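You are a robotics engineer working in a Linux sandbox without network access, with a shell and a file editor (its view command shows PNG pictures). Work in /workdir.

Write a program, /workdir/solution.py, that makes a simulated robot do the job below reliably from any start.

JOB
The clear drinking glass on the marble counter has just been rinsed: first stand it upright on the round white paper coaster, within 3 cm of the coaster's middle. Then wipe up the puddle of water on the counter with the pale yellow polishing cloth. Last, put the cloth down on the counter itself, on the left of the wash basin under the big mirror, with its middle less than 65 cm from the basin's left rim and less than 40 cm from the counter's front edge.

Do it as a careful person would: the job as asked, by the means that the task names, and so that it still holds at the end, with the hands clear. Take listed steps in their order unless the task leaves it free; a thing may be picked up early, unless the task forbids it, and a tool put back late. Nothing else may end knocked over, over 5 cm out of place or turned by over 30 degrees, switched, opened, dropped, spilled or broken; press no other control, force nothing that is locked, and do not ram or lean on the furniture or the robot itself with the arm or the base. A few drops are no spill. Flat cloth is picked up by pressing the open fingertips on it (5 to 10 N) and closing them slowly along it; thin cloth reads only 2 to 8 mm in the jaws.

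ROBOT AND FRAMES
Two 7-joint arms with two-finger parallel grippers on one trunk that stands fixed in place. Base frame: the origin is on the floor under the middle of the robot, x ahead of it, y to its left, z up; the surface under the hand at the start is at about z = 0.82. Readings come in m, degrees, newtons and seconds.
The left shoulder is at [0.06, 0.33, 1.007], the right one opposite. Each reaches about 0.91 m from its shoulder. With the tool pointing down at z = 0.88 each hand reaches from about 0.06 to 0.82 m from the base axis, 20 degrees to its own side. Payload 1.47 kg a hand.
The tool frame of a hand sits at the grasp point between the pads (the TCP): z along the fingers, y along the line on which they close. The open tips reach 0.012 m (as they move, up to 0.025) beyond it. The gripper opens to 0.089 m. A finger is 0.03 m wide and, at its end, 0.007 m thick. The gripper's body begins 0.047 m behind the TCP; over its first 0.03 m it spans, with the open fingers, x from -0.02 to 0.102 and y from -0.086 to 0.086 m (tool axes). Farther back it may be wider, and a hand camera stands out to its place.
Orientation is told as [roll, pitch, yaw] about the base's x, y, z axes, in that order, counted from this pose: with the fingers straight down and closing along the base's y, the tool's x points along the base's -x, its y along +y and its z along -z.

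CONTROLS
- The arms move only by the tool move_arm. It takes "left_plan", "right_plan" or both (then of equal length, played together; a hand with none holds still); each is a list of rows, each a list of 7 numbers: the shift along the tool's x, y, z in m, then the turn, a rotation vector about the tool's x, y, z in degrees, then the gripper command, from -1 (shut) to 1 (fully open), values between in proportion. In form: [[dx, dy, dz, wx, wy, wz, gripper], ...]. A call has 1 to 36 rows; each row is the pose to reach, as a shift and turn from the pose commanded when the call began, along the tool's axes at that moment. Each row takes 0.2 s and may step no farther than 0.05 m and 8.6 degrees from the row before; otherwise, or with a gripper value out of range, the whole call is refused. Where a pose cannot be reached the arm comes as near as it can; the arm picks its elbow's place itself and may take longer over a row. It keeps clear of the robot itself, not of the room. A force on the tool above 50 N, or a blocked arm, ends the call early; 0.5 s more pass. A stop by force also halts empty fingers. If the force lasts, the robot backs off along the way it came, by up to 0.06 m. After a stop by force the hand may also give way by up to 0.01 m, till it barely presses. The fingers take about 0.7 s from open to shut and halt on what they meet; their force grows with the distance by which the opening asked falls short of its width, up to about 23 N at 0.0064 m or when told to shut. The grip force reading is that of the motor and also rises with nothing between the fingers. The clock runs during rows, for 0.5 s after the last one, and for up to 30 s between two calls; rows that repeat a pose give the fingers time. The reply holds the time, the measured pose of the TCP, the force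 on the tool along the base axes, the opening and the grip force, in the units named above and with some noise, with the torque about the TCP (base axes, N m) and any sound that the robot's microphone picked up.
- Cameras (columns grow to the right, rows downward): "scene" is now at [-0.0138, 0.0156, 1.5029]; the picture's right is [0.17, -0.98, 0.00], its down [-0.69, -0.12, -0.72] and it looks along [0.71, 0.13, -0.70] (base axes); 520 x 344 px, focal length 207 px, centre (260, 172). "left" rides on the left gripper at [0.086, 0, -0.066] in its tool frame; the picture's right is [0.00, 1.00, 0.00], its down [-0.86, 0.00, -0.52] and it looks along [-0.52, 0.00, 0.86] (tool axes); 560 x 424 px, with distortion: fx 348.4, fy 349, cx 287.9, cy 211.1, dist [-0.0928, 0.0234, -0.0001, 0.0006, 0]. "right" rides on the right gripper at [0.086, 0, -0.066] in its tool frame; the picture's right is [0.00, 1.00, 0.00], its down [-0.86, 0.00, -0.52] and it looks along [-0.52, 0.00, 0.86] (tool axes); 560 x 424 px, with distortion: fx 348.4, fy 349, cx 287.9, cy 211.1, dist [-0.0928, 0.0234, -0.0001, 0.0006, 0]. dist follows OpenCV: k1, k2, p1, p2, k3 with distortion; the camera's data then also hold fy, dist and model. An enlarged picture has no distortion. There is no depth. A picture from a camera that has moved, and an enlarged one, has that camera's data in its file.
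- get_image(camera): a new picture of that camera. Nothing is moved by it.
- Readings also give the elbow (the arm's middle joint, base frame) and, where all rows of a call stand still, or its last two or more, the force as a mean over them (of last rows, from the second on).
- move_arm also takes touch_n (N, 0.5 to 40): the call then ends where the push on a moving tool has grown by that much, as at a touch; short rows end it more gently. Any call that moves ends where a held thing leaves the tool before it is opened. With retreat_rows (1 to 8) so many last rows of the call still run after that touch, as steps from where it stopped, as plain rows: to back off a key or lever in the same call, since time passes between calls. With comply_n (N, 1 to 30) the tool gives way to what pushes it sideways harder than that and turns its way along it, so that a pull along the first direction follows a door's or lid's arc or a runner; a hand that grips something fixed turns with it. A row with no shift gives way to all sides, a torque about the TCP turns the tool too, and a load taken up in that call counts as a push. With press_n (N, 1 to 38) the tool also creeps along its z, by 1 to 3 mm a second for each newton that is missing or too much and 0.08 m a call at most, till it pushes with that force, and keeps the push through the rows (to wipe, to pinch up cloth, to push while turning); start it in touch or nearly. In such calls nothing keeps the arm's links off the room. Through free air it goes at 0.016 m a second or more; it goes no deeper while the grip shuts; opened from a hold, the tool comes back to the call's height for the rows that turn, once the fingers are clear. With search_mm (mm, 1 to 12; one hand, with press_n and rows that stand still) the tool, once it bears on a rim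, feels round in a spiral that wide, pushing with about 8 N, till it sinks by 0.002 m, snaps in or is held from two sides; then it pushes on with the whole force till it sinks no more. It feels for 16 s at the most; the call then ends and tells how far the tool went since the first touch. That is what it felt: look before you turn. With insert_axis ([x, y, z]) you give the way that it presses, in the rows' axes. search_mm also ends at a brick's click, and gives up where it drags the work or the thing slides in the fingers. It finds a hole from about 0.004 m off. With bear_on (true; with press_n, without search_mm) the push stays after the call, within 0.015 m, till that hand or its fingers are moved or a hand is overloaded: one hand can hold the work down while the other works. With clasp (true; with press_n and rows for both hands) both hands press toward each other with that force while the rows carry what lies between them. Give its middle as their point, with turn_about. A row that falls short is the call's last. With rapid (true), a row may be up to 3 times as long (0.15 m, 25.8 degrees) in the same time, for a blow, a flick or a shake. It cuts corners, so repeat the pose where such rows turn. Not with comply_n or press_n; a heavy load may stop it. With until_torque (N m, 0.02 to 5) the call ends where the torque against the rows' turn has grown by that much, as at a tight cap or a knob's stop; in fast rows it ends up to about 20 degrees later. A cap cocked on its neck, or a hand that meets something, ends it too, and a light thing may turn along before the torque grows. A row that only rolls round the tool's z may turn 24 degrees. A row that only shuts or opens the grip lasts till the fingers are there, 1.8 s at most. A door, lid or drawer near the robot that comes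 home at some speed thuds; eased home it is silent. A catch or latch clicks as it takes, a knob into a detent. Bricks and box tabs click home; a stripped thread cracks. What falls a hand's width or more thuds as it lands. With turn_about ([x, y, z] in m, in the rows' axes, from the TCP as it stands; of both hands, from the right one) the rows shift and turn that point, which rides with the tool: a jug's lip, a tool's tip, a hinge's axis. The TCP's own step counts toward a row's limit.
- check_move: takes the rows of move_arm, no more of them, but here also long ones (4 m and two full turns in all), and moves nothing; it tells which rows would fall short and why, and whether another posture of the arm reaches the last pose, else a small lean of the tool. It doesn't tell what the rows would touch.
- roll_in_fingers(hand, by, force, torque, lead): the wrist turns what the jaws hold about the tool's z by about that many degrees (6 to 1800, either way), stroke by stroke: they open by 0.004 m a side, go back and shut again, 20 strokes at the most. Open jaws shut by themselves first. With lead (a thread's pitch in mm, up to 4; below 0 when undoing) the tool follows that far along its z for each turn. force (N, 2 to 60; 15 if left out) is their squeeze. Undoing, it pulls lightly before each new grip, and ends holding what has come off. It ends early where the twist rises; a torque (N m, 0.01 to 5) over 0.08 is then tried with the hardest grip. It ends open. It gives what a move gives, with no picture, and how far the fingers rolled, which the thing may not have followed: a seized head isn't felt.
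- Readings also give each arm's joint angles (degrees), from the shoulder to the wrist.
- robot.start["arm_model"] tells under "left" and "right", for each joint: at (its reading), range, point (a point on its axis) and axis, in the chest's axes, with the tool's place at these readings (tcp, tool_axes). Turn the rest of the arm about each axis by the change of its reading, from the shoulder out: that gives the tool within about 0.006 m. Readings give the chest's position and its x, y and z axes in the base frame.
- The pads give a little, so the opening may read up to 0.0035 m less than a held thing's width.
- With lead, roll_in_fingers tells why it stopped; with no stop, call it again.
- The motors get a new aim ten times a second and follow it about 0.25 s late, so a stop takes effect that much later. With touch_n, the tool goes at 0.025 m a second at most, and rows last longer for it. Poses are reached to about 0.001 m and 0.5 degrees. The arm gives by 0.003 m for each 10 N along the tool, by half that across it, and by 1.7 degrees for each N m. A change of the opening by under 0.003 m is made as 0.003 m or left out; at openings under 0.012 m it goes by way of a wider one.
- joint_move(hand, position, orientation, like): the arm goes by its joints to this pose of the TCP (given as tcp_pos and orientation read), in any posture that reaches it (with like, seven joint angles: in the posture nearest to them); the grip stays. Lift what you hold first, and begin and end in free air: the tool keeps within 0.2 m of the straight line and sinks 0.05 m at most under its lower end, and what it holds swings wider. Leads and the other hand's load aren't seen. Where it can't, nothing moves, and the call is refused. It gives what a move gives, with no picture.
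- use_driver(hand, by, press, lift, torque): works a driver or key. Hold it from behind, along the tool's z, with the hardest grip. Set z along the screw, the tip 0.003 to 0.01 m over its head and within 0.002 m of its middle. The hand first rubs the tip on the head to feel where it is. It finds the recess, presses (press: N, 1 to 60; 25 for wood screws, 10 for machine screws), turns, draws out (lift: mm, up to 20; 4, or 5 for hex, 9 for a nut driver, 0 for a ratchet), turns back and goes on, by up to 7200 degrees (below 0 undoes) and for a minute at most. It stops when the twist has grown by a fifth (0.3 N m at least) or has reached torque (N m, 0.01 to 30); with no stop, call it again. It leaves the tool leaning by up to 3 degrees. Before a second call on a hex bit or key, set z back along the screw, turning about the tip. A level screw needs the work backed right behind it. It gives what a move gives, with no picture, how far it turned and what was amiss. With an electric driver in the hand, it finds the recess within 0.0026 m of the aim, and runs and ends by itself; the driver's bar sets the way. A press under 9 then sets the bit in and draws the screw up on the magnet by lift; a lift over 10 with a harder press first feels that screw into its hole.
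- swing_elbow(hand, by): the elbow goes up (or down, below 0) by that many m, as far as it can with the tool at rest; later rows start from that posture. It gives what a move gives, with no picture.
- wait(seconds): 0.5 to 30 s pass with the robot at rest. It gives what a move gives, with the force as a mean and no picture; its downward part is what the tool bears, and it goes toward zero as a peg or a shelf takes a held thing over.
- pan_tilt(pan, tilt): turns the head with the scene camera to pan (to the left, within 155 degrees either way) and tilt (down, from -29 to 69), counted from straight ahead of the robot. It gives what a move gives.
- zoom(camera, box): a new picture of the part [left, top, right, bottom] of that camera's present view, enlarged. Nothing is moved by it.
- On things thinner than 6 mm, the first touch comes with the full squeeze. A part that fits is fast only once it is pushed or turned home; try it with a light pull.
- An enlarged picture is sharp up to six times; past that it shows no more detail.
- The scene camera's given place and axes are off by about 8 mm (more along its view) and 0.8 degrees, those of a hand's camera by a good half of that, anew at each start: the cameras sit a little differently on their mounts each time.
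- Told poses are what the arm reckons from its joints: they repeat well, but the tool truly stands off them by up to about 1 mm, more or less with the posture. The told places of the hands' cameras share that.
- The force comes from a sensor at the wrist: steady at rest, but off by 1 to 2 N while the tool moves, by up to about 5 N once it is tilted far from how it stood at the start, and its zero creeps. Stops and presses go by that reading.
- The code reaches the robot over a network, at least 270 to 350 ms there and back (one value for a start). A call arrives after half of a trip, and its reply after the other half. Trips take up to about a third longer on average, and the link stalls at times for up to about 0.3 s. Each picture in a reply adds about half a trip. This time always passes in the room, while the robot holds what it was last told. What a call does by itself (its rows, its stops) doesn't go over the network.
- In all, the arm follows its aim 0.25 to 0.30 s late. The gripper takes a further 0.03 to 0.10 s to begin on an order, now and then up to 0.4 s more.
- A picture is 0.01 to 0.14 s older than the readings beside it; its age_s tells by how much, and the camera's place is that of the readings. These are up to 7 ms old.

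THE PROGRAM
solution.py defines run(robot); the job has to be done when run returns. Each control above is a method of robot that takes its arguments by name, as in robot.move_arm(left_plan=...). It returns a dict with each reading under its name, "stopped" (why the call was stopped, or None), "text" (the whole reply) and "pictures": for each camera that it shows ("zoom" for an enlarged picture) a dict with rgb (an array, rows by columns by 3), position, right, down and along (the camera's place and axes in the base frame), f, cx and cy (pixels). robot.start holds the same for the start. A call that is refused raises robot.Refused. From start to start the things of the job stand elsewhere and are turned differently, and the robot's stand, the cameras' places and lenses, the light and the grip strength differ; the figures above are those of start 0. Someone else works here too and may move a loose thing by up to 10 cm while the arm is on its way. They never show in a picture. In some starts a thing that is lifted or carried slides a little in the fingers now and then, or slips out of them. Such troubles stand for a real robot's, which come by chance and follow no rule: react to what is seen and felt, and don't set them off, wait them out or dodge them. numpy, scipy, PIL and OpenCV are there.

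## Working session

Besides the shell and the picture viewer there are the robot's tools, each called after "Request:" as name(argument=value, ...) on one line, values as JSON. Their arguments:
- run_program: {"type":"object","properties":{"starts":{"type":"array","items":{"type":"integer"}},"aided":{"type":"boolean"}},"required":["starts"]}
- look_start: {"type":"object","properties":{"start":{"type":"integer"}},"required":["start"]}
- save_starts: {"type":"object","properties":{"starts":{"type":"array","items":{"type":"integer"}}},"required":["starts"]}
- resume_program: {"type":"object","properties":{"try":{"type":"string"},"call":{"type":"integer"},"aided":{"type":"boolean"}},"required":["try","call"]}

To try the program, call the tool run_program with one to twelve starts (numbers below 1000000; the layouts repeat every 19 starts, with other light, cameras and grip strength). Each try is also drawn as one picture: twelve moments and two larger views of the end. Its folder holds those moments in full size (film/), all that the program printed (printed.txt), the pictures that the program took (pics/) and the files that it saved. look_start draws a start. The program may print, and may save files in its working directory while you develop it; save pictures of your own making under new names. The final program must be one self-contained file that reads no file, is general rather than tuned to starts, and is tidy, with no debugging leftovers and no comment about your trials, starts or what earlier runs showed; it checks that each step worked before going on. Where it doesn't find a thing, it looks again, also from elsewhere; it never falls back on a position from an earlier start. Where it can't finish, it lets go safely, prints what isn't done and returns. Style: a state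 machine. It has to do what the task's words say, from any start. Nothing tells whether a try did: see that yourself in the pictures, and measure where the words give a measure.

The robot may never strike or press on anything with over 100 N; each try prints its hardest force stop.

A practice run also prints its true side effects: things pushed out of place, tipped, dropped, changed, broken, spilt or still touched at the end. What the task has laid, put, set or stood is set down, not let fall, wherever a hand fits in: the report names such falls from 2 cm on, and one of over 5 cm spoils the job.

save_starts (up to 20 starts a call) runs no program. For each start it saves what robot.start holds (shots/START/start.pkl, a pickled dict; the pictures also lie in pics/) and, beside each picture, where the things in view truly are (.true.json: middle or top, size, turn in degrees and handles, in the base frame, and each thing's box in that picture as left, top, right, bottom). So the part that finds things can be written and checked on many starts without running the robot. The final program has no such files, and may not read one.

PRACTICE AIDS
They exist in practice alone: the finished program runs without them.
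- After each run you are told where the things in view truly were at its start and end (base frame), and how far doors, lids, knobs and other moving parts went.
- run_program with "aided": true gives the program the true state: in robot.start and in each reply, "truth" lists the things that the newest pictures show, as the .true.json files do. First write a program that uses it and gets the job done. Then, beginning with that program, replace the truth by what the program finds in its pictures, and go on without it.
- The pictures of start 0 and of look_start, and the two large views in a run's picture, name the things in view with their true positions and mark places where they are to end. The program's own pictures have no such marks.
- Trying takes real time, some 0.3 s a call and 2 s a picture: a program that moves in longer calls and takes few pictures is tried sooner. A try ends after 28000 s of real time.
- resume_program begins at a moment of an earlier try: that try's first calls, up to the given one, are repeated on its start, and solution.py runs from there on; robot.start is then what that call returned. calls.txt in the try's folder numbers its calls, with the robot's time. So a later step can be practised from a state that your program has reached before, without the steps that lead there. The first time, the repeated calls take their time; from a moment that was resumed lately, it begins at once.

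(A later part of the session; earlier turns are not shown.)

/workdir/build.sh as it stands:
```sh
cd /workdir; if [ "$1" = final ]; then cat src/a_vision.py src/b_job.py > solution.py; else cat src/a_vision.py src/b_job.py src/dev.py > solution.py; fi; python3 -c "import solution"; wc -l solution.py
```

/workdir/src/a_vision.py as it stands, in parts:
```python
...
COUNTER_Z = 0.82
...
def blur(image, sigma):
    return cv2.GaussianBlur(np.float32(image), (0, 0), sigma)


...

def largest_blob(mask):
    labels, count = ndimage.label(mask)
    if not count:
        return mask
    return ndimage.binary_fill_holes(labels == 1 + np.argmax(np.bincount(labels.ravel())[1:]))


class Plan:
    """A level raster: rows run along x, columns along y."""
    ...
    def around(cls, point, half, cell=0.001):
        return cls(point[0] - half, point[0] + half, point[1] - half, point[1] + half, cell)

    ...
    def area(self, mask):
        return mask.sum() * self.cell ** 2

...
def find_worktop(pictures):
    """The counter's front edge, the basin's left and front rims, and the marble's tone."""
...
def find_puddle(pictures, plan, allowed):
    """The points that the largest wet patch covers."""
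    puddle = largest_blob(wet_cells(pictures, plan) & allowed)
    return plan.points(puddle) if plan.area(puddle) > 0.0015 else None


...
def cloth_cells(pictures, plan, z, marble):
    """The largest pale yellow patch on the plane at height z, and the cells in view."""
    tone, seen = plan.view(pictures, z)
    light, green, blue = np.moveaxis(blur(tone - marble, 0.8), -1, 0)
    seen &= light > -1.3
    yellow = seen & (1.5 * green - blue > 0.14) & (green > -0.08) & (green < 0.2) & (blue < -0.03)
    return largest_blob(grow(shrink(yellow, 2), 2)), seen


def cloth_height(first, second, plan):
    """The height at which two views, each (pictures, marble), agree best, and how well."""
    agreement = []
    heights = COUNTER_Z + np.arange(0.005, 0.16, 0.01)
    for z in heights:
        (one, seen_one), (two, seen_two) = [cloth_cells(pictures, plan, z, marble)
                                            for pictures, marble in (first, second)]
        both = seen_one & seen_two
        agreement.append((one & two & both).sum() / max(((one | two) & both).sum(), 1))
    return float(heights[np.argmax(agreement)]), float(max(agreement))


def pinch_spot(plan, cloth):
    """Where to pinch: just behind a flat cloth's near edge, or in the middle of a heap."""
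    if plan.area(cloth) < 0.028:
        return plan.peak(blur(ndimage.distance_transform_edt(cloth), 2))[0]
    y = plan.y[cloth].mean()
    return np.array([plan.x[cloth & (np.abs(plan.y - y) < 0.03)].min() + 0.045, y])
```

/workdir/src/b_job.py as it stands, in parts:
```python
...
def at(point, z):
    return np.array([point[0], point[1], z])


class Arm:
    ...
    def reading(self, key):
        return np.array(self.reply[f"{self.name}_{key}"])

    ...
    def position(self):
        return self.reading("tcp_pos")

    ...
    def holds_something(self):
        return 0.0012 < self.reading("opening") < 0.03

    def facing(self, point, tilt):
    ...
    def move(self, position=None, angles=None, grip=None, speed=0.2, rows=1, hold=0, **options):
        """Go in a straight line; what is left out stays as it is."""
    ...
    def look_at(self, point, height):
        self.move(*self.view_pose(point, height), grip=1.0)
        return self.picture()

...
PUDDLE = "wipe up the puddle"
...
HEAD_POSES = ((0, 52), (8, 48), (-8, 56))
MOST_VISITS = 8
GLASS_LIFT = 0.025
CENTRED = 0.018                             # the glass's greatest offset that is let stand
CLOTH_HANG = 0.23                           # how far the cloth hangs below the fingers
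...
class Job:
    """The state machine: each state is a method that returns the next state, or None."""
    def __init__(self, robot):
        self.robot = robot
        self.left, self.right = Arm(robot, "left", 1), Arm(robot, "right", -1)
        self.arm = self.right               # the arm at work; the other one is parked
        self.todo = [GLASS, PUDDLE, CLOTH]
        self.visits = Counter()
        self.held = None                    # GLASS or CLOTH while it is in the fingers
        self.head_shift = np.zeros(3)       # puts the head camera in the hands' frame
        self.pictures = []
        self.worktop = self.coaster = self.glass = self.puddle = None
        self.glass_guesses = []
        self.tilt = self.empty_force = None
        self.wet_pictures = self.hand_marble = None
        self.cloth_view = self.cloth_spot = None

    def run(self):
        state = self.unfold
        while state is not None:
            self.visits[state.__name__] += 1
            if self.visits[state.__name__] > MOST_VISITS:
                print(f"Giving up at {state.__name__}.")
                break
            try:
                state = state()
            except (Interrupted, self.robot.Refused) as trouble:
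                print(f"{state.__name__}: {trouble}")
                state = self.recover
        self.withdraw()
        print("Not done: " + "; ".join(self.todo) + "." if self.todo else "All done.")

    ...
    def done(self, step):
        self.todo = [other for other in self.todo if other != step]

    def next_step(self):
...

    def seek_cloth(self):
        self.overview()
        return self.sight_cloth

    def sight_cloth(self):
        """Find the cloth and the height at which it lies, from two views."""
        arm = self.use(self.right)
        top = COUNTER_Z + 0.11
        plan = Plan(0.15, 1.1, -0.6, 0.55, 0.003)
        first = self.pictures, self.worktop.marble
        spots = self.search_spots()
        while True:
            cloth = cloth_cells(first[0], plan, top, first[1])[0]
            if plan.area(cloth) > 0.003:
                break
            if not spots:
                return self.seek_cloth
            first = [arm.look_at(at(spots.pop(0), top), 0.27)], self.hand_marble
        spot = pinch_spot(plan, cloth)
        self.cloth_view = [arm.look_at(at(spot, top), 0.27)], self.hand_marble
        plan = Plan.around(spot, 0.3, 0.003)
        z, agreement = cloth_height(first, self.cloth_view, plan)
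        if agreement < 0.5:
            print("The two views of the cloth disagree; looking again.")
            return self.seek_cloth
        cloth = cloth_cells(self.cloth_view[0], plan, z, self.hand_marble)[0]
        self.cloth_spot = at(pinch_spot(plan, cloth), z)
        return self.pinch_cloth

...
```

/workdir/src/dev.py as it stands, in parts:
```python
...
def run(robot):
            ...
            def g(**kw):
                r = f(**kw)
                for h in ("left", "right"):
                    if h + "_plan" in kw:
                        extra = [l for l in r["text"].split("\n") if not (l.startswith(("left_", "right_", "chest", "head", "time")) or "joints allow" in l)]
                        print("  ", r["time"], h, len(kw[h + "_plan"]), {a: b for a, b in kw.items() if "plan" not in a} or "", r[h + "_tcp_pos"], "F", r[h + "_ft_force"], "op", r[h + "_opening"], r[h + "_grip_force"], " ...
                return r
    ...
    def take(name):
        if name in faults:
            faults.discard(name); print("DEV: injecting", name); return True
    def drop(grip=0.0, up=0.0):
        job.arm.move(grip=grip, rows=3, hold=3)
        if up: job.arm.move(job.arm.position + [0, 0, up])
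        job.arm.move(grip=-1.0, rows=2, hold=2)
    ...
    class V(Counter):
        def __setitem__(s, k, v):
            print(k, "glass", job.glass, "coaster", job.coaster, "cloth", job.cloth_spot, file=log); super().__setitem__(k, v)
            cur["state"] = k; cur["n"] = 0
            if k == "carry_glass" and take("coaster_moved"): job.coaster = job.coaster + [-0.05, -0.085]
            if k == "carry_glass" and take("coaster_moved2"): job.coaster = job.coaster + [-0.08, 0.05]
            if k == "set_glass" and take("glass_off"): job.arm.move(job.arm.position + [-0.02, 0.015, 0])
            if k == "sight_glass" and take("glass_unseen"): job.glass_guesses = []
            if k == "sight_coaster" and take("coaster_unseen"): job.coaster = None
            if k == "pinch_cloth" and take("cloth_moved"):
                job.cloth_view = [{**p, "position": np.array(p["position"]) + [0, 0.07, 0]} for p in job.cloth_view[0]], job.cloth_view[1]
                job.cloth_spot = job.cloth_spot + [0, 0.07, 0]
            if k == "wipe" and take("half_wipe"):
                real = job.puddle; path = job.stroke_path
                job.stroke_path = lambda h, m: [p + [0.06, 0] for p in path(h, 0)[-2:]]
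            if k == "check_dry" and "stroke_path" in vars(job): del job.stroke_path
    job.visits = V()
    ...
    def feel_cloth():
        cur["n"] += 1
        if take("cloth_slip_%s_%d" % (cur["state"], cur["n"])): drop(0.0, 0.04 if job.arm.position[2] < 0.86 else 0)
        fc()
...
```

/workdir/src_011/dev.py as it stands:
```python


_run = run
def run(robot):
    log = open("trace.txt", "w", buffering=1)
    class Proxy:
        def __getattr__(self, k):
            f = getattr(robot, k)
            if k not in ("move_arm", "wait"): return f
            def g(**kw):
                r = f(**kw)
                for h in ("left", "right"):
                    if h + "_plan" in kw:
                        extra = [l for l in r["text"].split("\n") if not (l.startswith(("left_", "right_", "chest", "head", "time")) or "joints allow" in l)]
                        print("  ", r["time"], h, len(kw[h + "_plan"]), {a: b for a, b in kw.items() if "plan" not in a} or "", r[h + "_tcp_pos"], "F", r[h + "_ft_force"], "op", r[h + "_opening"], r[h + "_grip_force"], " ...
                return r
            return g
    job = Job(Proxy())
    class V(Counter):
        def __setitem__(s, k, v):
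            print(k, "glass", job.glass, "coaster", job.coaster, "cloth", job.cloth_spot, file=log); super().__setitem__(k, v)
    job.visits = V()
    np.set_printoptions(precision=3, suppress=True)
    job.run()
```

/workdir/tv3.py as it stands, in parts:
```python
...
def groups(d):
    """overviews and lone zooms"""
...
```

```bash
cd /workdir && python3 - <<'E'
a=open('src/a_vision.py').read(); b=open('src/b_job.py').read(); d=open('src/dev.py').read()
def rep(s,old,new):
    assert s.count(old)==1,(s.count(old),old); return s.replace(old,new)
a=rep(a,'''def largest_blob(mask):
    labels, count = ndimage.label(mask)
    if not count:
        return mask
    return ndimage.binary_fill_holes(labels == 1 + np.argmax(np.bincount(labels.ravel())[1:]))
''','''def depth_inside(mask):
    """For each cell of a mask, the distance in cells to its outline."""
    return ndimage.distance_transform_edt(np.pad(mask, 1))[1:-1, 1:-1]


def thickest_blob(mask):
    mask = ndimage.binary_fill_holes(mask)
    labels = ndimage.label(mask)[0]
    return mask & (labels == labels.flat[np.argmax(depth_inside(mask))])
''')
a=a.replace('largest_blob','thickest_blob').replace('the largest wet patch','the thickest wet patch').replace('The largest pale yellow patch','The thickest pale yellow patch')
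a=rep(a,'''def cloth_height(first''','''def is_cloth(plan, patch):
    """Tells the cloth from the narrow glints of brass fittings, which have nearly its colour."""
    return depth_inside(patch).max() * plan.cell > 0.028


def cloth_height(first''')
a=rep(a,'blur(ndimage.distance_transform_edt(cloth), 2)','blur(depth_inside(cloth), 2)')

b=rep(b,'''        return 0.0012 < self.reading("opening") < 0.03
''','''        return self.grip < 0 and self.reading("opening") > 0.0012 and self.reading("grip_force") > 4
''')
b=rep(b,'''    def seek_cloth(self):
''','''    def cloth_plan(self):
        """Where the cloth can show: the counter and what stands on it, but not the mirror."""
        edge, rim = self.worktop.edge, self.worktop.rim
        return Plan(edge - 0.1, edge + 0.65, rim - 0.15, rim + 0.9, 0.003)

    def seek_cloth(self):
''')
b=rep(b,'''        plan = Plan(0.15, 1.1, -0.6, 0.55, 0.003)
        first =''','''        plan = self.cloth_plan()
        first =''')
b=rep(b,'''            if plan.area(cloth) > 0.003:
''','''            if is_cloth(plan, cloth):
''')
b=rep(b,'''        spot = pinch_spot(plan, cloth)
        self.cloth_view = [arm.look_at(at(spot, top), 0.27)], self.hand_marble
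        plan = Plan.around(spot, 0.3, 0.003)
        z, agreement = cloth_height(first, self.cloth_view, plan)
        if agreement < 0.5:
            print("The two views of the cloth disagree; looking again.")
            return self.seek_cloth
        cloth = cloth_cells(self.cloth_view[0], plan, z, self.hand_marble)[0]
''','''        x, y = pinch_spot(plan, cloth)
        aim = np.array([min(x, self.worktop.edge + 0.5), y, top])       # clear of the mirror
        self.cloth_view = [arm.look_at(aim, 0.27)], self.hand_marble
        z, agreement = cloth_height(first, self.cloth_view, plan)
        cloth = cloth_cells(self.cloth_view[0], plan, z, self.hand_marble)[0]
        if agreement < 0.5 or not is_cloth(plan, cloth):
            print("The two views of the cloth disagree; looking again.")
            return self.seek_cloth
''')
b=rep(b,'''        plan = Plan(0.15, 1.1, -0.6, 0.55, 0.003)
        cloth = cloth_cells(self.pictures, plan, COUNTER_Z + 0.01, self.worktop.marble)[0]
        if plan.area(cloth) < 0.003:
''','''        plan = self.cloth_plan()
        cloth = cloth_cells(self.pictures, plan, COUNTER_Z + 0.01, self.worktop.marble)[0]
        if not is_cloth(plan, cloth):
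''')
b=rep(b,'''MOST_VISITS = 8
''','''MOST_VISITS = 8                             # to any one state
MOST_SETBACKS = 4                           # in any one state
''')
b=rep(b,'''        self.visits = Counter()
''','''        self.visits, self.setbacks = Counter(), Counter()
''')
b=rep(b,'''            self.visits[state.__name__] += 1
            if self.visits[state.__name__] > MOST_VISITS:
                print(f"Giving up at {state.__name__}.")
                break
            try:
                state = state()
            except (Interrupted, self.robot.Refused) as trouble:
                print(f"{state.__name__}: {trouble}")
                state = self.recover
''','''            name = state.__name__
            self.visits[name] += 1
            if self.visits[name] > MOST_VISITS or self.setbacks[name] >= MOST_SETBACKS:
                print(f"Giving up at {name}.")
                break
            try:
                state = state()
            except (Interrupted, self.robot.Refused) as trouble:
                print(f"{name}: {trouble}")
                self.setbacks[name] += 1
                state = self.recover
''')
b=rep(b,'CENTRED = 0.018 ','CENTRED = 0.02  ')
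d=rep(d,'''            if k == "check_dry" and''','''            if k == "wipe" and take("cloth_slip_midway"):
                job.arm.move(job.arm.position + [-0.11, 0, -0.03]); drop()
            if k == "wipe" and take("cloth_slip_midway2"):
                job.arm.move(job.arm.position + [-0.06, 0, 0]); drop()
            if k == "survey" and take("relay"):
                pm = job.left.pinch_margin; job.left.pinch_margin = lambda g, t: pm(g, t) if g[1] > -0.02 else -0.05
            if k == "check_dry" and''')
d=rep(d,'drop(0.0, 0.04 if job.arm.position[2] < 0.86 else 0)','drop(0.0, 0.05 if job.arm.position[2] < 0.96 else 0)')
d=rep(d,'''            if k == "check_dry" and''','''            if k == "wipe" and take("blind_wipe"):
                path = job.stroke_path; job.stroke_path = lambda h, m: [p + [0.075, 0] for p in path(h, 0)[-2:]]
                job.check_dry = lambda: (job.arm.move(at(job.arm.position, 0.97)), job.done(PUDDLE), vars(job).pop("check_dry"), vars(job).pop("stroke_path"), job.next_step())[-1]
            if k == "check_dry" and''')
open('src/a_vision.py','w').write(a); open('src/b_job.py','w').write(b); open('src/dev.py','w').write(d)
E
sh build.sh
cat > tv12.py <<'E'
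import sys,glob,re; sys.path.insert(0,'.')
from solution import *
from tv3 import groups,seq
from vis import load
for d in sys.argv[1:]:
    ov,lone=groups(d); W=find_worktop(ov[0]); j=Job.__new__(Job); j.worktop=W; plan=j.cloth_plan(); s=d[5:]
    for o,z in [(o,0.93) for o in ov[1:5]]+[(ov[-1],0.83)]:
        c=cloth_cells(o,plan,z,W.marble)[0]
        rest=cloth_cells(o,Plan(W.edge+0.45,W.edge+0.65,W.rim-0.15,W.rim+0.05,0.003),z,W.marble)[0]
        s+=' | %s %.3f f%.3f'%((pinch_spot(plan,c)-(W.edge,W.rim)).round(2),depth_inside(c).max()*plan.cell,depth_inside(rest).max()*plan.cell)
    print(s)
E
python3 tv12.py runs/011_* runs/012_*
```

```text
1050 solution.py
011_start19 | [0.44 0.22] 0.090 f0.000 | [0.12 0.21] 0.058 f0.000 | [0.19 0.18] 0.068 f0.007
011_start20 | [0.45 0.22] 0.096 f0.000 | [0.15 0.17] 0.042 f0.000 | [0.22 0.14] 0.048 f0.007
011_start21 | [0.46 0.22] 0.092 f0.007 | [0.1 0.2] 0.060 f0.007 | [0.19 0.19] 0.069 f0.007
011_start22 | [0.47 0.23] 0.102 f0.009 | [0.11 0.19] 0.067 f0.009 | [0.1  0.18] 0.081 f0.007
011_start23 | [0.46 0.22] 0.099 f0.007 | [0.11 0.2 ] 0.058 f0.009 | [0.12 0.17] 0.069 f0.009
011_start25 | [0.46 0.22] 0.093 f0.009 | [0.13 0.23] 0.046 f0.009 | [0.21 0.21] 0.055 f0.009
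011_start26 | [0.47 0.22] 0.099 f0.000 | [0.47 0.22] 0.099 f0.000 | [0.13 0.17] 0.048 f0.000 | [0.22 0.14] 0.056 f0.008
011_start27 | [0.44 0.22] 0.094 f0.007 | [0.09 0.23] 0.042 f0.007 | [0.16 0.21] 0.048 f0.009
011_start29 | [0.47 0.22] 0.099 f0.007 | [0.12 0.21] 0.061 f0.007 | [0.2  0.18] 0.072 f0.009
011_start30 | [0.47 0.22] 0.100 f0.009 | [0.12 0.21] 0.057 f0.009 | [0.21 0.18] 0.066 f0.009
011_start31 | [0.45 0.21] 0.096 f0.000 | [0.1  0.18] 0.057 f0.007 | [0.16 0.17] 0.068 f0.008
011_start35 | [0.46 0.22] 0.096 f0.000 | [0.1  0.21] 0.061 f0.000 | [0.18 0.18] 0.071 f0.007
012_start20 | [0.45 0.22] 0.096 f0.000 | [0.19 0.2 ] 0.052 f0.000 | [0.19 0.2 ] 0.052 f0.000 | [0.19 0.2 ] 0.052 f0.000 | [0.28 0.18] 0.062 f0.007
012_start21 | [0.46 0.22] 0.098 f0.007 | [0.46 0.22] 0.093 f0.007 | [0.06 0.21] 0.054 f0.009 | [0.07 0.19] 0.045 f0.007 | [0.15 0.17] 0.053 f0.011
012_start23 | [0.46 0.22] 0.099 f0.009 | [0.52 0.23] 0.062 f0.009 | [0.05 0.21] 0.049 f0.009 | [0.1  0.18] 0.058 f0.012
012_start25 | [0.46 0.22] 0.093 f0.009 | [0.12 0.23] 0.050 f0.009 | [0.2  0.21] 0.058 f0.009
012_start26 | [0.47 0.22] 0.093 f0.000 | [0.13 0.19] 0.049 f0.000 | [0.22 0.16] 0.056 f0.007
012_start27 | [0.44 0.22] 0.093 f0.007 | [0.11 0.32] 0.057 f0.008 | [0.11 0.32] 0.057 f0.007 | [0.1 0.2] 0.051 f0.008 | [0.16 0.17] 0.058 f0.009
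```

```bash
cd /workdir && rm -f tmp/faults/*; i=0; for f in "cloth_slip_check_dry_1 relay" "cloth_slip_midway relay" "cloth_slip_midway2 relay" "cloth_slip_pinch_cloth_1 glass_slip" "blind_wipe relay" "half_wipe coaster_moved" "cloth_moved coaster_unseen" "cloth_slip_lay_cloth_1 coaster_moved2" "cloth_slip_wipe_5 glass_off" "cloth_slip_midway cloth_slip_wipe_2 glass_unseen"; do echo "$f" > tmp/faults/0$i; i=$((i+1)); done; chmod -R 777 tmp/faults
```

```text
(no output)
```

Request:
run_program(starts=[36,37,38,39,40,41,42,43,44,45])

```text
start 36: the program ran to its end; ended at 285 s after 138 calls; force stops 0; side effects: none; picture: runs/013_start36/film.png
truly, at the start (base frame, m): drinking glass middle [0.547, -0.148, 0.864], turned 54.0 degrees; right coaster top [0.63, 0.323, 0.82], turned -2.0 degrees; polishing cloth middle [0.821, -0.058, 0.919], its own corners [[0.912, 0.049, 0.921], [0.914, -0.165, 0.921], [0.909, -0.17, 0.918], [0.949, 0.072, 0.918]], 54% lying open; wash counter top [0.51, 0.08, 0.82], turned -90.0 degrees; paper coaster middle [0.63, 0.323, 0.82], turned -23.0 degrees
truly, at the end (base frame, m): drinking glass middle [0.635, 0.324, 0.864], turned 107.0 degrees; right coaster top [0.63, 0.323, 0.82], turned -2.0 degrees; polishing cloth middle [0.416, -0.073, 0.843], its own corners [[0.52, -0.053, 0.823], [0.454, -0.082, 0.838], [0.476, -0.097, 0.822], [0.55, -0.047, 0.822]], 22% lying open; wash counter top [0.51, 0.08, 0.82], turned -90.0 degrees
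truly, parts that move: top supply drawer slides from 0 (shut) to 360 (open) mm: 0 at the start, 0 to 0 on the way, 0 at the end; mirror light button slides from 0 (shut) to 4 (open) mm: -0 at the start, -0 to -0 on the way, -0 at the end; bamboo box drawer slides from 0 (shut) to 150 (open) mm: 0 at the start, 0 to 0 on the way, 0 at the end; middle supply drawer slides from 0 (shut) to 360 (open) mm: 0 at the start, 0 to 0 on the way, 0 at the end
DEV FAULT: blind_wipe relay
DEV: injecting relay
carry_glass: the other arm has to take the glass on
DEV: injecting blind_wipe
The cloth lies 0.19 m from the rim and 0.19 m from the edge.
There is still water on the counter.
After wiping, 0% of the puddle's outline shows.
The cloth lies 0.20 m from the rim and 0.13 m from the edge.
All done.

start 37: the program ran to its end; ended at 271 s after 124 calls; force stops 0; side effects: none; picture: runs/013_start37/film.png
truly, at the start (base frame, m): drinking glass middle [0.398, -0.3, 0.864], turned -133.0 degrees; right coaster top [0.517, 0.281, 0.82], turned -137.0 degrees; polishing cloth middle [0.821, -0.158, 0.919], its own corners [[0.912, -0.051, 0.921], [0.914, -0.266, 0.921], [0.909, -0.271, 0.918], [0.949, -0.029, 0.918]], 54% lying open; wash counter top [0.51, -0.02, 0.82], turned -90.0 degrees; paper coaster middle [0.517, 0.281, 0.82], turned -158.0 degrees; bamboo box drawer middle [0.802, -0.146, 0.853], slid to 0.0 (shut 0.0, open 0.15)
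truly, at the end (base frame, m): drinking glass middle [0.524, 0.281, 0.864], turned -61.0 degrees; right coaster top [0.517, 0.281, 0.82], turned -136.0 degrees; polishing cloth middle [0.448, -0.194, 0.841], its own corners [[0.391, -0.271, 0.827], [0.405, -0.232, 0.822], [0.439, -0.263, 0.823], [0.342, -0.292, 0.822]], 23% lying open; wash counter top [0.51, -0.02, 0.82], turned -90.0 degrees
truly, parts that move: bamboo box drawer slides from 0 (shut) to 150 (open) mm: 0 at the start, 0 to 0 on the way, 0 at the end; top supply drawer slides from 0 (shut) to 360 (open) mm: 0 at the start, 0 to 0 on the way, 0 at the end; mirror light button slides from 0 (shut) to 4 (open) mm: -0 at the start, -0 to -0 on the way, -0 at the end; middle supply drawer slides from 0 (shut) to 360 (open) mm: 0 at the start, 0 to 0 on the way, 0 at the end
DEV FAULT: cloth_slip_midway cloth_slip_wipe_2 glass_unseen
DEV: injecting glass_unseen
DEV: injecting cloth_slip_midway
wipe: the cloth is not in the fingers
DEV: injecting cloth_slip_wipe_2
wipe: the cloth is not in the fingers
After wiping, 1% of the puddle's outline shows.
The cloth lies 0.17 m from the rim and 0.14 m from the edge.
All done.

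start 38: the program ran to its end; ended at 230 s after 103 calls; force stops 0; side effects: none; picture: runs/013_start38/film.png
truly, at the start (base frame, m): drinking glass middle [0.649, -0.193, 0.864], turned -151.0 degrees; right coaster top [0.589, 0.187, 0.82], turned -131.0 degrees; polishing cloth middle [0.821, -0.108, 0.919], its own corners [[0.912, -0.001, 0.921], [0.914, -0.216, 0.921], [0.909, -0.221, 0.918], [0.949, 0.021, 0.918]], 54% lying open; wash counter top [0.51, 0.03, 0.82], turned -90.0 degrees; paper coaster middle [0.589, 0.187, 0.82], turned -151.0 degrees
truly, at the end (base frame, m): drinking glass middle [0.591, 0.197, 0.864], turned -111.0 degrees; right coaster top [0.589, 0.187, 0.82], turned -131.0 degrees; polishing cloth middle [0.438, -0.139, 0.846], its own corners [[0.494, -0.123, 0.822], [0.536, -0.173, 0.822], [0.462, -0.169, 0.823], [0.504, -0.191, 0.828]], 26% lying open; wash counter top [0.51, 0.03, 0.82], turned -90.0 degrees
truly, parts that move: top supply drawer slides from 0 (shut) to 360 (open) mm: 0 at the start, 0 to 0 on the way, 0 at the end; bamboo box drawer slides from 0 (shut) to 150 (open) mm: 0 at the start, 0 to 0 on the way, 0 at the end; mirror light button slides from 0 (shut) to 4 (open) mm: -0 at the start, -0 to -0 on the way, -0 at the end; middle supply drawer slides from 0 (shut) to 360 (open) mm: 0 at the start, 0 to 0 on the way, 0 at the end
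DEV FAULT: cloth_slip_midway relay
DEV: injecting relay
carry_glass: the coaster is not under the glass
DEV: injecting cloth_slip_midway
wipe: the cloth is not in the fingers
After wiping, 1% of the puddle's outline shows.
The cloth lies 0.18 m from the rim and 0.16 m from the edge.
All done.

start 39: the program ran to its end; ended at 210 s after 101 calls; force stops 0; side effects: none; picture: runs/013_start39/film.png
truly, at the start (base frame, m): drinking glass middle [0.409, -0.205, 0.864], turned 83.0 degrees; right coaster top [0.643, 0.266, 0.82], turned -43.0 degrees; polishing cloth middle [0.771, -0.108, 0.919], its own corners [[0.862, -0.001, 0.921], [0.864, -0.216, 0.921], [0.859, -0.221, 0.918], [0.899, 0.021, 0.918]], 54% lying open; wash counter top [0.46, 0.03, 0.82], turned -90.0 degrees; bamboo box drawer middle [0.752, -0.096, 0.853], slid to 0.0 (shut 0.0, open 0.15); paper coaster middle [0.643, 0.266, 0.82], turned -64.0 degrees; bamboo box middle [0.789, -0.096, 0.868], turned -90.0 degrees
truly, at the end (base frame, m): drinking glass middle [0.653, 0.266, 0.864], turned 144.0 degrees; right coaster top [0.643, 0.266, 0.82], turned -43.0 degrees; polishing cloth middle [0.438, -0.153, 0.835], its own corners [[0.528, -0.13, 0.822], [0.487, -0.171, 0.824], [0.474, -0.162, 0.822], [0.549, -0.116, 0.822]], 31% lying open; wash counter top [0.46, 0.03, 0.82], turned -90.0 degrees; hair dryer middle [0.686, 0.745, 0.857], turned -90.0 degrees
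truly, parts that move: bamboo box drawer slides from 0 (shut) to 150 (open) mm: 0 at the start, 0 to 0 on the way, 0 at the end; top supply drawer slides from 0 (shut) to 360 (open) mm: 0 at the start, 0 to 0 on the way, 0 at the end; mirror light button slides from 0 (shut) to 4 (open) mm: -0 at the start, -0 to -0 on the way, -0 at the end; wash basin stopper turns from 0 (shut) to 90 (open) degrees: 90 at the start, 90 to 90 on the way, 90 at the end; middle supply drawer slides from 0 (shut) to 360 (open) mm: 0 at the start, 0 to 0 on the way, 0 at the end
DEV FAULT: cloth_moved coaster_unseen
DEV: injecting coaster_unseen
The glass is not under the hand; looking again.
DEV: injecting cloth_moved
The cloth is not under the hand; looking again.
After wiping, 3% of the puddle's outline shows.
The cloth lies 0.17 m from the rim and 0.19 m from the edge.
All done.

start 40: the program ran to its end; ended at 296 s after 124 calls; force stops 0; side effects: none; picture: runs/013_start40/film.png
truly, at the start (base frame, m): drinking glass middle [0.632, -0.153, 0.864], turned -15.0 degrees; polishing cloth middle [0.871, -0.058, 0.919], its own corners [[0.962, 0.049, 0.921], [0.964, -0.166, 0.921], [0.959, -0.171, 0.918], [0.999, 0.071, 0.918]], 54% lying open; wash counter top [0.56, 0.08, 0.82], turned -90.0 degrees; paper coaster middle [0.646, 0.399, 0.82], turned 162.0 degrees
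truly, at the end (base frame, m): drinking glass middle [0.65, 0.401, 0.864], turned 50.0 degrees; right coaster top [0.65, 0.399, 0.82], turned -174.0 degrees; polishing cloth middle [0.469, -0.066, 0.844], its own corners [[0.549, -0.091, 0.828], [0.377, -0.073, 0.822], [0.381, -0.056, 0.822], [0.585, -0.109, 0.822]], 20% lying open; wash counter top [0.56, 0.08, 0.82], turned -90.0 degrees
truly, parts that move: top supply drawer slides from 0 (shut) to 360 (open) mm: 0 at the start, 0 to 0 on the way, 0 at the end; bamboo box drawer slides from 0 (shut) to 150 (open) mm: 0 at the start, 0 to 0 on the way, 0 at the end; mirror light button slides from 0 (shut) to 4 (open) mm: -0 at the start, -0 to -0 on the way, -0 at the end; middle supply drawer slides from 0 (shut) to 360 (open) mm: 0 at the start, 0 to 0 on the way, 0 at the end
DEV FAULT: cloth_slip_wipe_5 glass_off
DEV: injecting glass_off
The glass stands off the coaster's middle.
DEV: injecting cloth_slip_wipe_5
wipe: the cloth is not in the fingers
After wiping, 2% of the puddle's outline shows.
The cloth lies 0.20 m from the rim and 0.12 m from the edge.
All done.

start 41: the program ran to its end; ended at 224 s after 100 calls; force stops 0; side effects: none; picture: runs/013_start41/film.png
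truly, at the start (base frame, m): drinking glass middle [0.544, -0.218, 0.864], turned -150.0 degrees; right coaster top [0.404, 0.305, 0.82], turned -103.0 degrees; polishing cloth middle [0.821, -0.058, 0.919], its own corners [[0.912, 0.049, 0.921], [0.914, -0.166, 0.921], [0.909, -0.171, 0.918], [0.949, 0.071, 0.918]], 54% lying open; wash counter top [0.51, 0.08, 0.82], turned -90.0 degrees; paper coaster middle [0.404, 0.305, 0.82], turned -124.0 degrees
truly, at the end (base frame, m): drinking glass middle [0.403, 0.311, 0.864], turned -94.0 degrees; right coaster top [0.404, 0.305, 0.82], turned -103.0 degrees; polishing cloth middle [0.436, -0.102, 0.839], its own corners [[0.493, -0.073, 0.831], [0.452, -0.116, 0.825], [0.434, -0.11, 0.842], [0.478, -0.094, 0.821]], 20% lying open; wash counter top [0.51, 0.08, 0.82], turned -90.0 degrees
truly, parts that move: top supply drawer slides from 0 (shut) to 360 (open) mm: 0 at the start, 0 to 0 on the way, 0 at the end; bamboo box drawer slides from 0 (shut) to 150 (open) mm: 0 at the start, 0 to 0 on the way, 0 at the end; mirror light button slides from 0 (shut) to 4 (open) mm: -0 at the start, -0 to -0 on the way, -0 at the end; middle supply drawer slides from 0 (shut) to 360 (open) mm: 0 at the start, 0 to 0 on the way, 0 at the end
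DEV FAULT: cloth_slip_lay_cloth_1 coaster_moved2
DEV: injecting coaster_moved2
After wiping, 3% of the puddle's outline shows.
DEV: injecting cloth_slip_lay_cloth_1
lay_cloth: the cloth is not in the fingers
The cloth lies 0.17 m from the rim and 0.13 m from the edge.
All done.

start 42: the program ran to its end; ended at 234 s after 100 calls; force stops 0; side effects: none; picture: runs/013_start42/film.png
truly, at the start (base frame, m): drinking glass middle [0.516, -0.131, 0.864], turned 16.0 degrees; right coaster top [0.459, 0.213, 0.82], turned 99.0 degrees; polishing cloth middle [0.771, -0.158, 0.919], its own corners [[0.862, -0.051, 0.921], [0.864, -0.266, 0.921], [0.859, -0.271, 0.918], [0.899, -0.029, 0.918]], 54% lying open; wash counter top [0.46, -0.02, 0.82], turned -90.0 degrees; paper coaster middle [0.459, 0.213, 0.82], turned 78.0 degrees; bamboo box drawer middle [0.752, -0.146, 0.853], slid to 0.0 (shut 0.0, open 0.15); bamboo box middle [0.789, -0.146, 0.868], turned -90.0 degrees; top supply drawer middle [0.464, 0.04, 0.643], slid to 0.0 (shut 0.0, open 0.36)
truly, at the end (base frame, m): drinking glass middle [0.455, 0.22, 0.864], turned 51.0 degrees; right coaster top [0.459, 0.213, 0.82], turned 99.0 degrees; polishing cloth middle [0.411, -0.224, 0.832], its own corners [[0.43, -0.163, 0.844], [0.336, -0.188, 0.829], [0.347, -0.211, 0.822], [0.455, -0.378, 0.823]], 34% lying open; wash counter top [0.46, -0.02, 0.82], turned -90.0 degrees; hair dryer middle [0.686, 0.695, 0.857], turned -90.0 degrees
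truly, parts that move: bamboo box drawer slides from 0 (shut) to 150 (open) mm: 0 at the start, 0 to 0 on the way, 0 at the end; top supply drawer slides from 0 (shut) to 360 (open) mm: 0 at the start, 0 to 0 on the way, 0 at the end; mirror light button slides from 0 (shut) to 4 (open) mm: -0 at the start, -0 to -0 on the way, -0 at the end; middle supply drawer slides from 0 (shut) to 360 (open) mm: 0 at the start, 0 to 0 on the way, 0 at the end
DEV FAULT: cloth_slip_midway2 relay
DEV: injecting relay
DEV: injecting cloth_slip_midway2
wipe: the cloth is not in the fingers
After wiping, 0% of the puddle's outline shows.
The cloth lies 0.13 m from the rim and 0.16 m from the edge.
All done.

start 43: the program ran to its end; ended at 249 s after 123 calls; force stops 0; side effects: none; picture: runs/013_start43/film.png
truly, at the start (base frame, m): drinking glass middle [0.466, -0.334, 0.864], turned -91.0 degrees; right coaster top [0.478, 0.105, 0.82], turned 8.0 degrees; polishing cloth middle [0.871, -0.158, 0.919], its own corners [[0.962, -0.051, 0.921], [0.964, -0.266, 0.921], [0.959, -0.271, 0.918], [0.999, -0.029, 0.918]], 54% lying open; wash counter top [0.56, -0.02, 0.82], turned -90.0 degrees; paper coaster middle [0.478, 0.105, 0.82], turned -12.0 degrees
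truly, at the end (base frame, m): drinking glass middle [0.478, 0.109, 0.864], turned -28.0 degrees; right coaster top [0.478, 0.105, 0.82], turned 8.0 degrees; polishing cloth middle [0.532, -0.165, 0.834], its own corners [[0.603, -0.166, 0.825], [0.561, -0.229, 0.826], [0.55, -0.223, 0.822], [0.624, -0.141, 0.822]], 21% lying open; wash counter top [0.56, -0.02, 0.82], turned -90.0 degrees
truly, parts that move: top supply drawer slides from 0 (shut) to 360 (open) mm: 0 at the start, 0 to 0 on the way, 0 at the end; bamboo box drawer slides from 0 (shut) to 150 (open) mm: 0 at the start, 0 to 0 on the way, 0 at the end; mirror light button slides from 0 (shut) to 4 (open) mm: -0 at the start, -0 to -0 on the way, -0 at the end; middle supply drawer slides from 0 (shut) to 360 (open) mm: 0 at the start, 0 to 0 on the way, 0 at the end
DEV FAULT: cloth_slip_pinch_cloth_1 glass_slip
DEV: injecting glass_slip
carry_glass: the glass does not hang in the fingers
DEV: injecting cloth_slip_pinch_cloth_1
pinch_cloth: the cloth is not in the fingers
After wiping, 1% of the puddle's outline shows.
The cloth lies 0.20 m from the rim and 0.18 m from the edge.
All done.

start 44: the program ran to its end; ended at 296 s after 121 calls; force stops 0; side effects: none; picture: runs/013_start44/film.png
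truly, at the start (base frame, m): drinking glass middle [0.636, -0.163, 0.864], turned 96.0 degrees; right coaster top [0.682, 0.164, 0.82], turned 170.0 degrees; polishing cloth middle [0.821, -0.108, 0.919], its own corners [[0.912, -0.001, 0.921], [0.914, -0.215, 0.921], [0.909, -0.22, 0.918], [0.949, 0.022, 0.918]], 54% lying open; wash counter top [0.51, 0.03, 0.82], turned -90.0 degrees; paper coaster middle [0.682, 0.164, 0.82], turned 149.0 degrees
truly, at the end (base frame, m): drinking glass middle [0.686, 0.166, 0.864], turned 128.0 degrees; right coaster top [0.682, 0.164, 0.82], turned 170.0 degrees; polishing cloth middle [0.43, -0.131, 0.844], its own corners [[0.482, -0.109, 0.827], [0.482, -0.145, 0.823], [0.429, -0.133, 0.825], [0.459, -0.07, 0.825]], 20% lying open; wash counter top [0.51, 0.03, 0.82], turned -90.0 degrees
truly, parts that move: bamboo box drawer slides from 0 (shut) to 150 (open) mm: 0 at the start, 0 to 0 on the way, 0 at the end; mirror light button slides from 0 (shut) to 4 (open) mm: -0 at the start, -0 to -0 on the way, -0 at the end; top supply drawer slides from 0 (shut) to 360 (open) mm: 0 at the start, 0 to 0 on the way, 0 at the end; middle supply drawer slides from 0 (shut) to 360 (open) mm: 0 at the start, 0 to 0 on the way, 0 at the end
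DEV FAULT: cloth_slip_check_dry_1 relay
DEV: injecting relay
carry_glass: the coaster is not under the glass
DEV: injecting cloth_slip_check_dry_1
check_dry: the cloth is not in the fingers
After wiping, 0% of the puddle's outline shows.
The cloth lies 0.18 m from the rim and 0.13 m from the edge.
All done.

start 45: the program ran to its end; ended at 194 s after 85 calls; force stops 0; side effects: none; picture: runs/013_start45/film.png
truly, at the start (base frame, m): drinking glass middle [0.571, -0.223, 0.864], turned 51.0 degrees; right coaster top [0.641, 0.157, 0.82], turned -152.0 degrees; polishing cloth middle [0.871, -0.108, 0.919], its own corners [[0.962, -0.001, 0.921], [0.964, -0.215, 0.921], [0.959, -0.22, 0.918], [0.999, 0.022, 0.918]], 54% lying open; wash counter top [0.56, 0.03, 0.82], turned -90.0 degrees; paper coaster middle [0.641, 0.157, 0.82], turned -173.0 degrees
truly, at the end (base frame, m): drinking glass middle [0.635, 0.157, 0.864], turned 80.0 degrees; right coaster top [0.641, 0.157, 0.82], turned -152.0 degrees; polishing cloth middle [0.516, -0.184, 0.834], its own corners [[0.592, -0.112, 0.823], [0.575, -0.16, 0.822], [0.565, -0.146, 0.822], [0.608, -0.091, 0.822]], 23% lying open; wash counter top [0.56, 0.03, 0.82], turned -90.0 degrees
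truly, parts that move: bamboo box drawer slides from 0 (shut) to 150 (open) mm: 0 at the start, 0 to 0 on the way, 0 at the end; top supply drawer slides from 0 (shut) to 360 (open) mm: 0 at the start, 0 to 0 on the way, 0 at the end; middle supply drawer slides from 0 (shut) to 360 (open) mm: 0 at the start, 0 to 0 on the way, 0 at the end
DEV FAULT: half_wipe coaster_moved
DEV: injecting coaster_moved
DEV: injecting half_wipe
After wiping, 14% of the puddle's outline shows.
After wiping, 0% of the puddle's outline shows.
The cloth lies 0.15 m from the rim and 0.19 m from the edge.
All done.
```

```bash
cd /workdir && for s in 38 44; do echo == $s; awk '/^sight_puddle/{exit} {print}' runs/013_start$s/trace.txt | cut -c1-150 | tail -n +5; ls runs/013_start$s/pics | grep png | head -30| tr '\n' ' '; done
```

```text
== 38
sight_coaster glass None coaster [0.609 0.198] cloth None
   20.5 right 23  [0.5818, 0.1705, 0.999] F [0.0, -0.2, 0.2] op 0.0887 0.0 q [28, 30, 21, 85, -17, 36, 10] 
sight_glass glass None coaster [0.59  0.192] cloth None
   24.9 right 10  [0.633, -0.1962, 0.998] F [0.3, 0.1, 0.2] op 0.0887 0.0 q [2, 3, 11, 121, -1, 25, 1] 
grasp_glass glass [ 0.656 -0.19 ] coaster [0.59  0.192] cloth None
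   27.6 right 2  [0.6464, -0.1523, 0.9606] F [0.4, 0.0, -0.1] op 0.0492 0.0 q [6, 12, 11, 112, -8, 31, 10] 
   32.3 right 5 {'touch_n': 5} [0.6411, -0.1455, 0.884] F [0.1, 0.0, 0.0] op 0.0492 0.0 q [8, 19, 9, 117, -12, 19, 13] 
   35.2 right 3  [0.641, -0.1454, 0.8836] F [-0.2, -0.6, 1.2] op 0.0203 0.4 q [8, 19, 9, 117, -12, 19, 14] 
   36.8 right 2  [0.6414, -0.145, 0.8837] F [0.1, 0.3, 1.2] op 0.0087 27.6 q [9, 19, 9, 117, -12, 20, 14] 
   38.5 right 4  [0.6417, -0.1464, 0.9079] F [0.4, 0.0, -3.0] op 0.0087 27.6 q [8, 16, 10, 116, -10, 23, 12] 
carry_glass glass [ 0.651 -0.185] coaster [0.59  0.192] cloth None
   40.4 right 5  [0.6207, -0.0546, 0.9096] F [0.4, -0.2, -2.9] op 0.0087 28.4 q [14, 19, 13, 112, -13, 25, 13] 
   43.0 right 5  [0.5996, 0.038, 0.9095] F [0.3, 0.1, -3.1] op 0.0087 28.2 q [20, 24, 16, 105, -15, 27, 14] 
   45.8 right 5  [0.5804, 0.1292, 0.9077] F [0.3, 0.0, -3.1] op 0.0087 27.9 q [28, 32, 16, 93, -19, 32, 16] 
   47.6 right 5  [0.5621, 0.2212, 0.9094] F [0.6, -0.2, -3.2] op 0.0087 28.1 q [36, 42, 18, 76, -20, 38, 14] 
recover glass [0.59  0.192] coaster [0.59  0.192] cloth None
   51.8 right 4 {'touch_n': 3} [0.5616, 0.2214, 0.8843] F [0.3, -0.2, -1.8] op 0.0087 27.7 q [36, 44, 16, 77, -21, 36, 15] stopped in row 4 (right han
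   54.5 right 8  [0.5616, 0.2207, 0.8849] F [0.4, -0.1, 0.0] op 0.0312 0.1 q [36, 44, 17, 77, -21, 36, 15] 
   56.4 right 5  [0.5617, 0.2212, 0.9694] F [0.5, -0.1, -0.2] op 0.0312 0.1 q [36, 40, 18, 71, -18, 46, 12] 
survey glass [0.59  0.192] coaster [0.59  0.192] cloth None
   64.4 right 24  [0.2996, -0.6694, 1.1282] F [0.3, -0.2, -0.1] op 0.0887 0.0 q [-10, -14, -38, 102, -9, 90, 8] 
000_left.png 000_right.png 000_scene.png 004_scene.png 005_zoom.png 006_zoom.png 007_zoom.png 008_zoom.png 009_zoom.png 010_zoom.png 013_right.png 015_right.png 018_right.png 030_right.png 040_scene.png 041_zoom.png 042_zoom.png 043_zoom.png 044_zoom.png 045_zoom.png 046_zoom.png 047_scene.png 048_zoom.png 049_zoom.png 050_zoom.png 051_zoom.png 052_zoom.png 053_zoom.png 056_right.png 058_right.png == 44
sight_coaster glass None coaster [0.659 0.163] cloth None
   21.0 right 23  [0.6268, 0.1392, 0.9994] F [0.6, -0.3, 0.3] op 0.0888 0.0 q [29, 32, 14, 80, -11, 38, 6] 
sight_glass glass None coaster [0.686 0.162] cloth None
   24.9 right 8  [0.5732, -0.1691, 0.9993] F [0.0, -0.3, 0.3] op 0.0888 0.0 q [12, -6, 6, 131, 1, 24, -1] 
grasp_glass glass [ 0.64  -0.169] coaster [0.686 0.162] cloth None
   27.0 right 2  [0.6285, -0.1288, 0.9583] F [-0.2, -0.4, -0.2] op 0.0488 0.1 q [13, 8, 7, 124, -12, 14, 14] 
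   32.0 right 5 {'touch_n': 5} [0.631, -0.1284, 0.8925] F [0.4, -0.6, 0.2] op 0.0488 0.0 q [17, 16, 0, 126, -19, 4, 21] 
   34.2 right 3  [0.631, -0.1285, 0.8924] F [0.3, -0.2, 0.4] op 0.0195 0.0 q [17, 16, 0, 126, -19, 4, 21] 
   35.7 right 2  [0.6312, -0.129, 0.8931] F [-0.1, -1.1, 1.3] op 0.0109 26.1 q [18, 16, 0, 126, -20, 4, 22] 
   37.4 right 4  [0.6313, -0.1259, 0.9151] F [0.1, -0.6, -2.6] op 0.0109 25.7 q [15, 13, 3, 125, -17, 7, 18] 
carry_glass glass [ 0.642 -0.165] coaster [0.686 0.162] cloth None
   39.5 right 6  [0.6409, -0.02, 0.9158] F [0.4, -0.9, -2.7] op 0.0109 26.2 q [21, 22, 7, 112, -18, 11, 18] 
   41.6 right 6  [0.6495, 0.0873, 0.9164] F [0.2, -0.2, -2.7] op 0.0109 25.7 q [28, 33, 9, 95, -19, 18, 17] 
   43.7 right 6  [0.661, 0.1937, 0.9153] F [0.6, -0.4, -2.8] op 0.0109 26.4 q [34, 49, 11, 68, -18, 29, 14] 
recover glass [0.686 0.162] coaster [0.686 0.162] cloth None
   47.8 right 4 {'touch_n': 3} [0.6606, 0.1929, 0.8942] F [0.6, 0.1, -1.6] op 0.0109 25.8 q [34, 50, 11, 69, -18, 27, 14] stopped in row 4 (right hand
   50.7 right 8  [0.661, 0.193, 0.8941] F [0.2, -0.5, 0.1] op 0.0307 0.0 q [34, 50, 11, 69, -18, 27, 14] 
   52.4 right 4  [0.6603, 0.1932, 0.9702] F [0.7, -0.3, 0.0] op 0.0307 0.1 q [34, 46, 13, 65, -16, 36, 12] 
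survey glass [0.686 0.162] coaster [0.686 0.162] cloth None
   59.6 right 24  [0.3025, -0.6713, 1.1307] F [0.6, 0.5, 0.2] op 0.0867 0.1 q [-6, -14, -41, 101, -9, 90, 9] 
sight_coaster glass [0.686 0.162] coaster [0.658 0.162] cloth None
   69.9 left 16  [0.6217, 0.1738, 1.0001] F [0.4, -0.2, 0.0] op 0.0888 0.0 q [6, 2, 10, 122, -1, 25, 0] 
sight_glass glass [0.686 0.162] coaster [0.684 0.165] cloth None
   72.4 left 1  [0.6018, 0.1687, 0.9985] F [0.1, -0.1, 0.1] op 0.0888 0.1 q [6, -1, 10, 126, 0, 24, 1] 
   74.6 left 2  [0.6494, 0.1765, 0.9988] F [0.1, -0.4, 0.0] op 0.0888 0.0 q [6, 7, 9, 116, -2, 27, 1] 
check_glass glass [0.686 0.167] coaster [0.684 0.165] cloth None
   76.4 left 1  [0.6486, 0.1759, 0.9797] F [0.0, -0.2, 0.1] op 0.0888 0.0 q [6, 8, 9, 118, -3, 23, 2] 
000_left.png 000_right.png 000_scene.png 004_scene.png 005_zoom.png 006_zoom.png 007_zoom.png 008_zoom.png 009_zoom.png 010_zoom.png 013_right.png 015_right.png 018_right.png 029_right.png 038_scene.png 039_zoom.png 040_zoom.png 041_zoom.png 042_zoom.png 043_zoom.png 044_zoom.png 047_left.png 049_left.png 051_left.png 054_left.png 055_zoom.png 058_scene.png 059_zoom.png 060_zoom.png 061_zoom.png 
```

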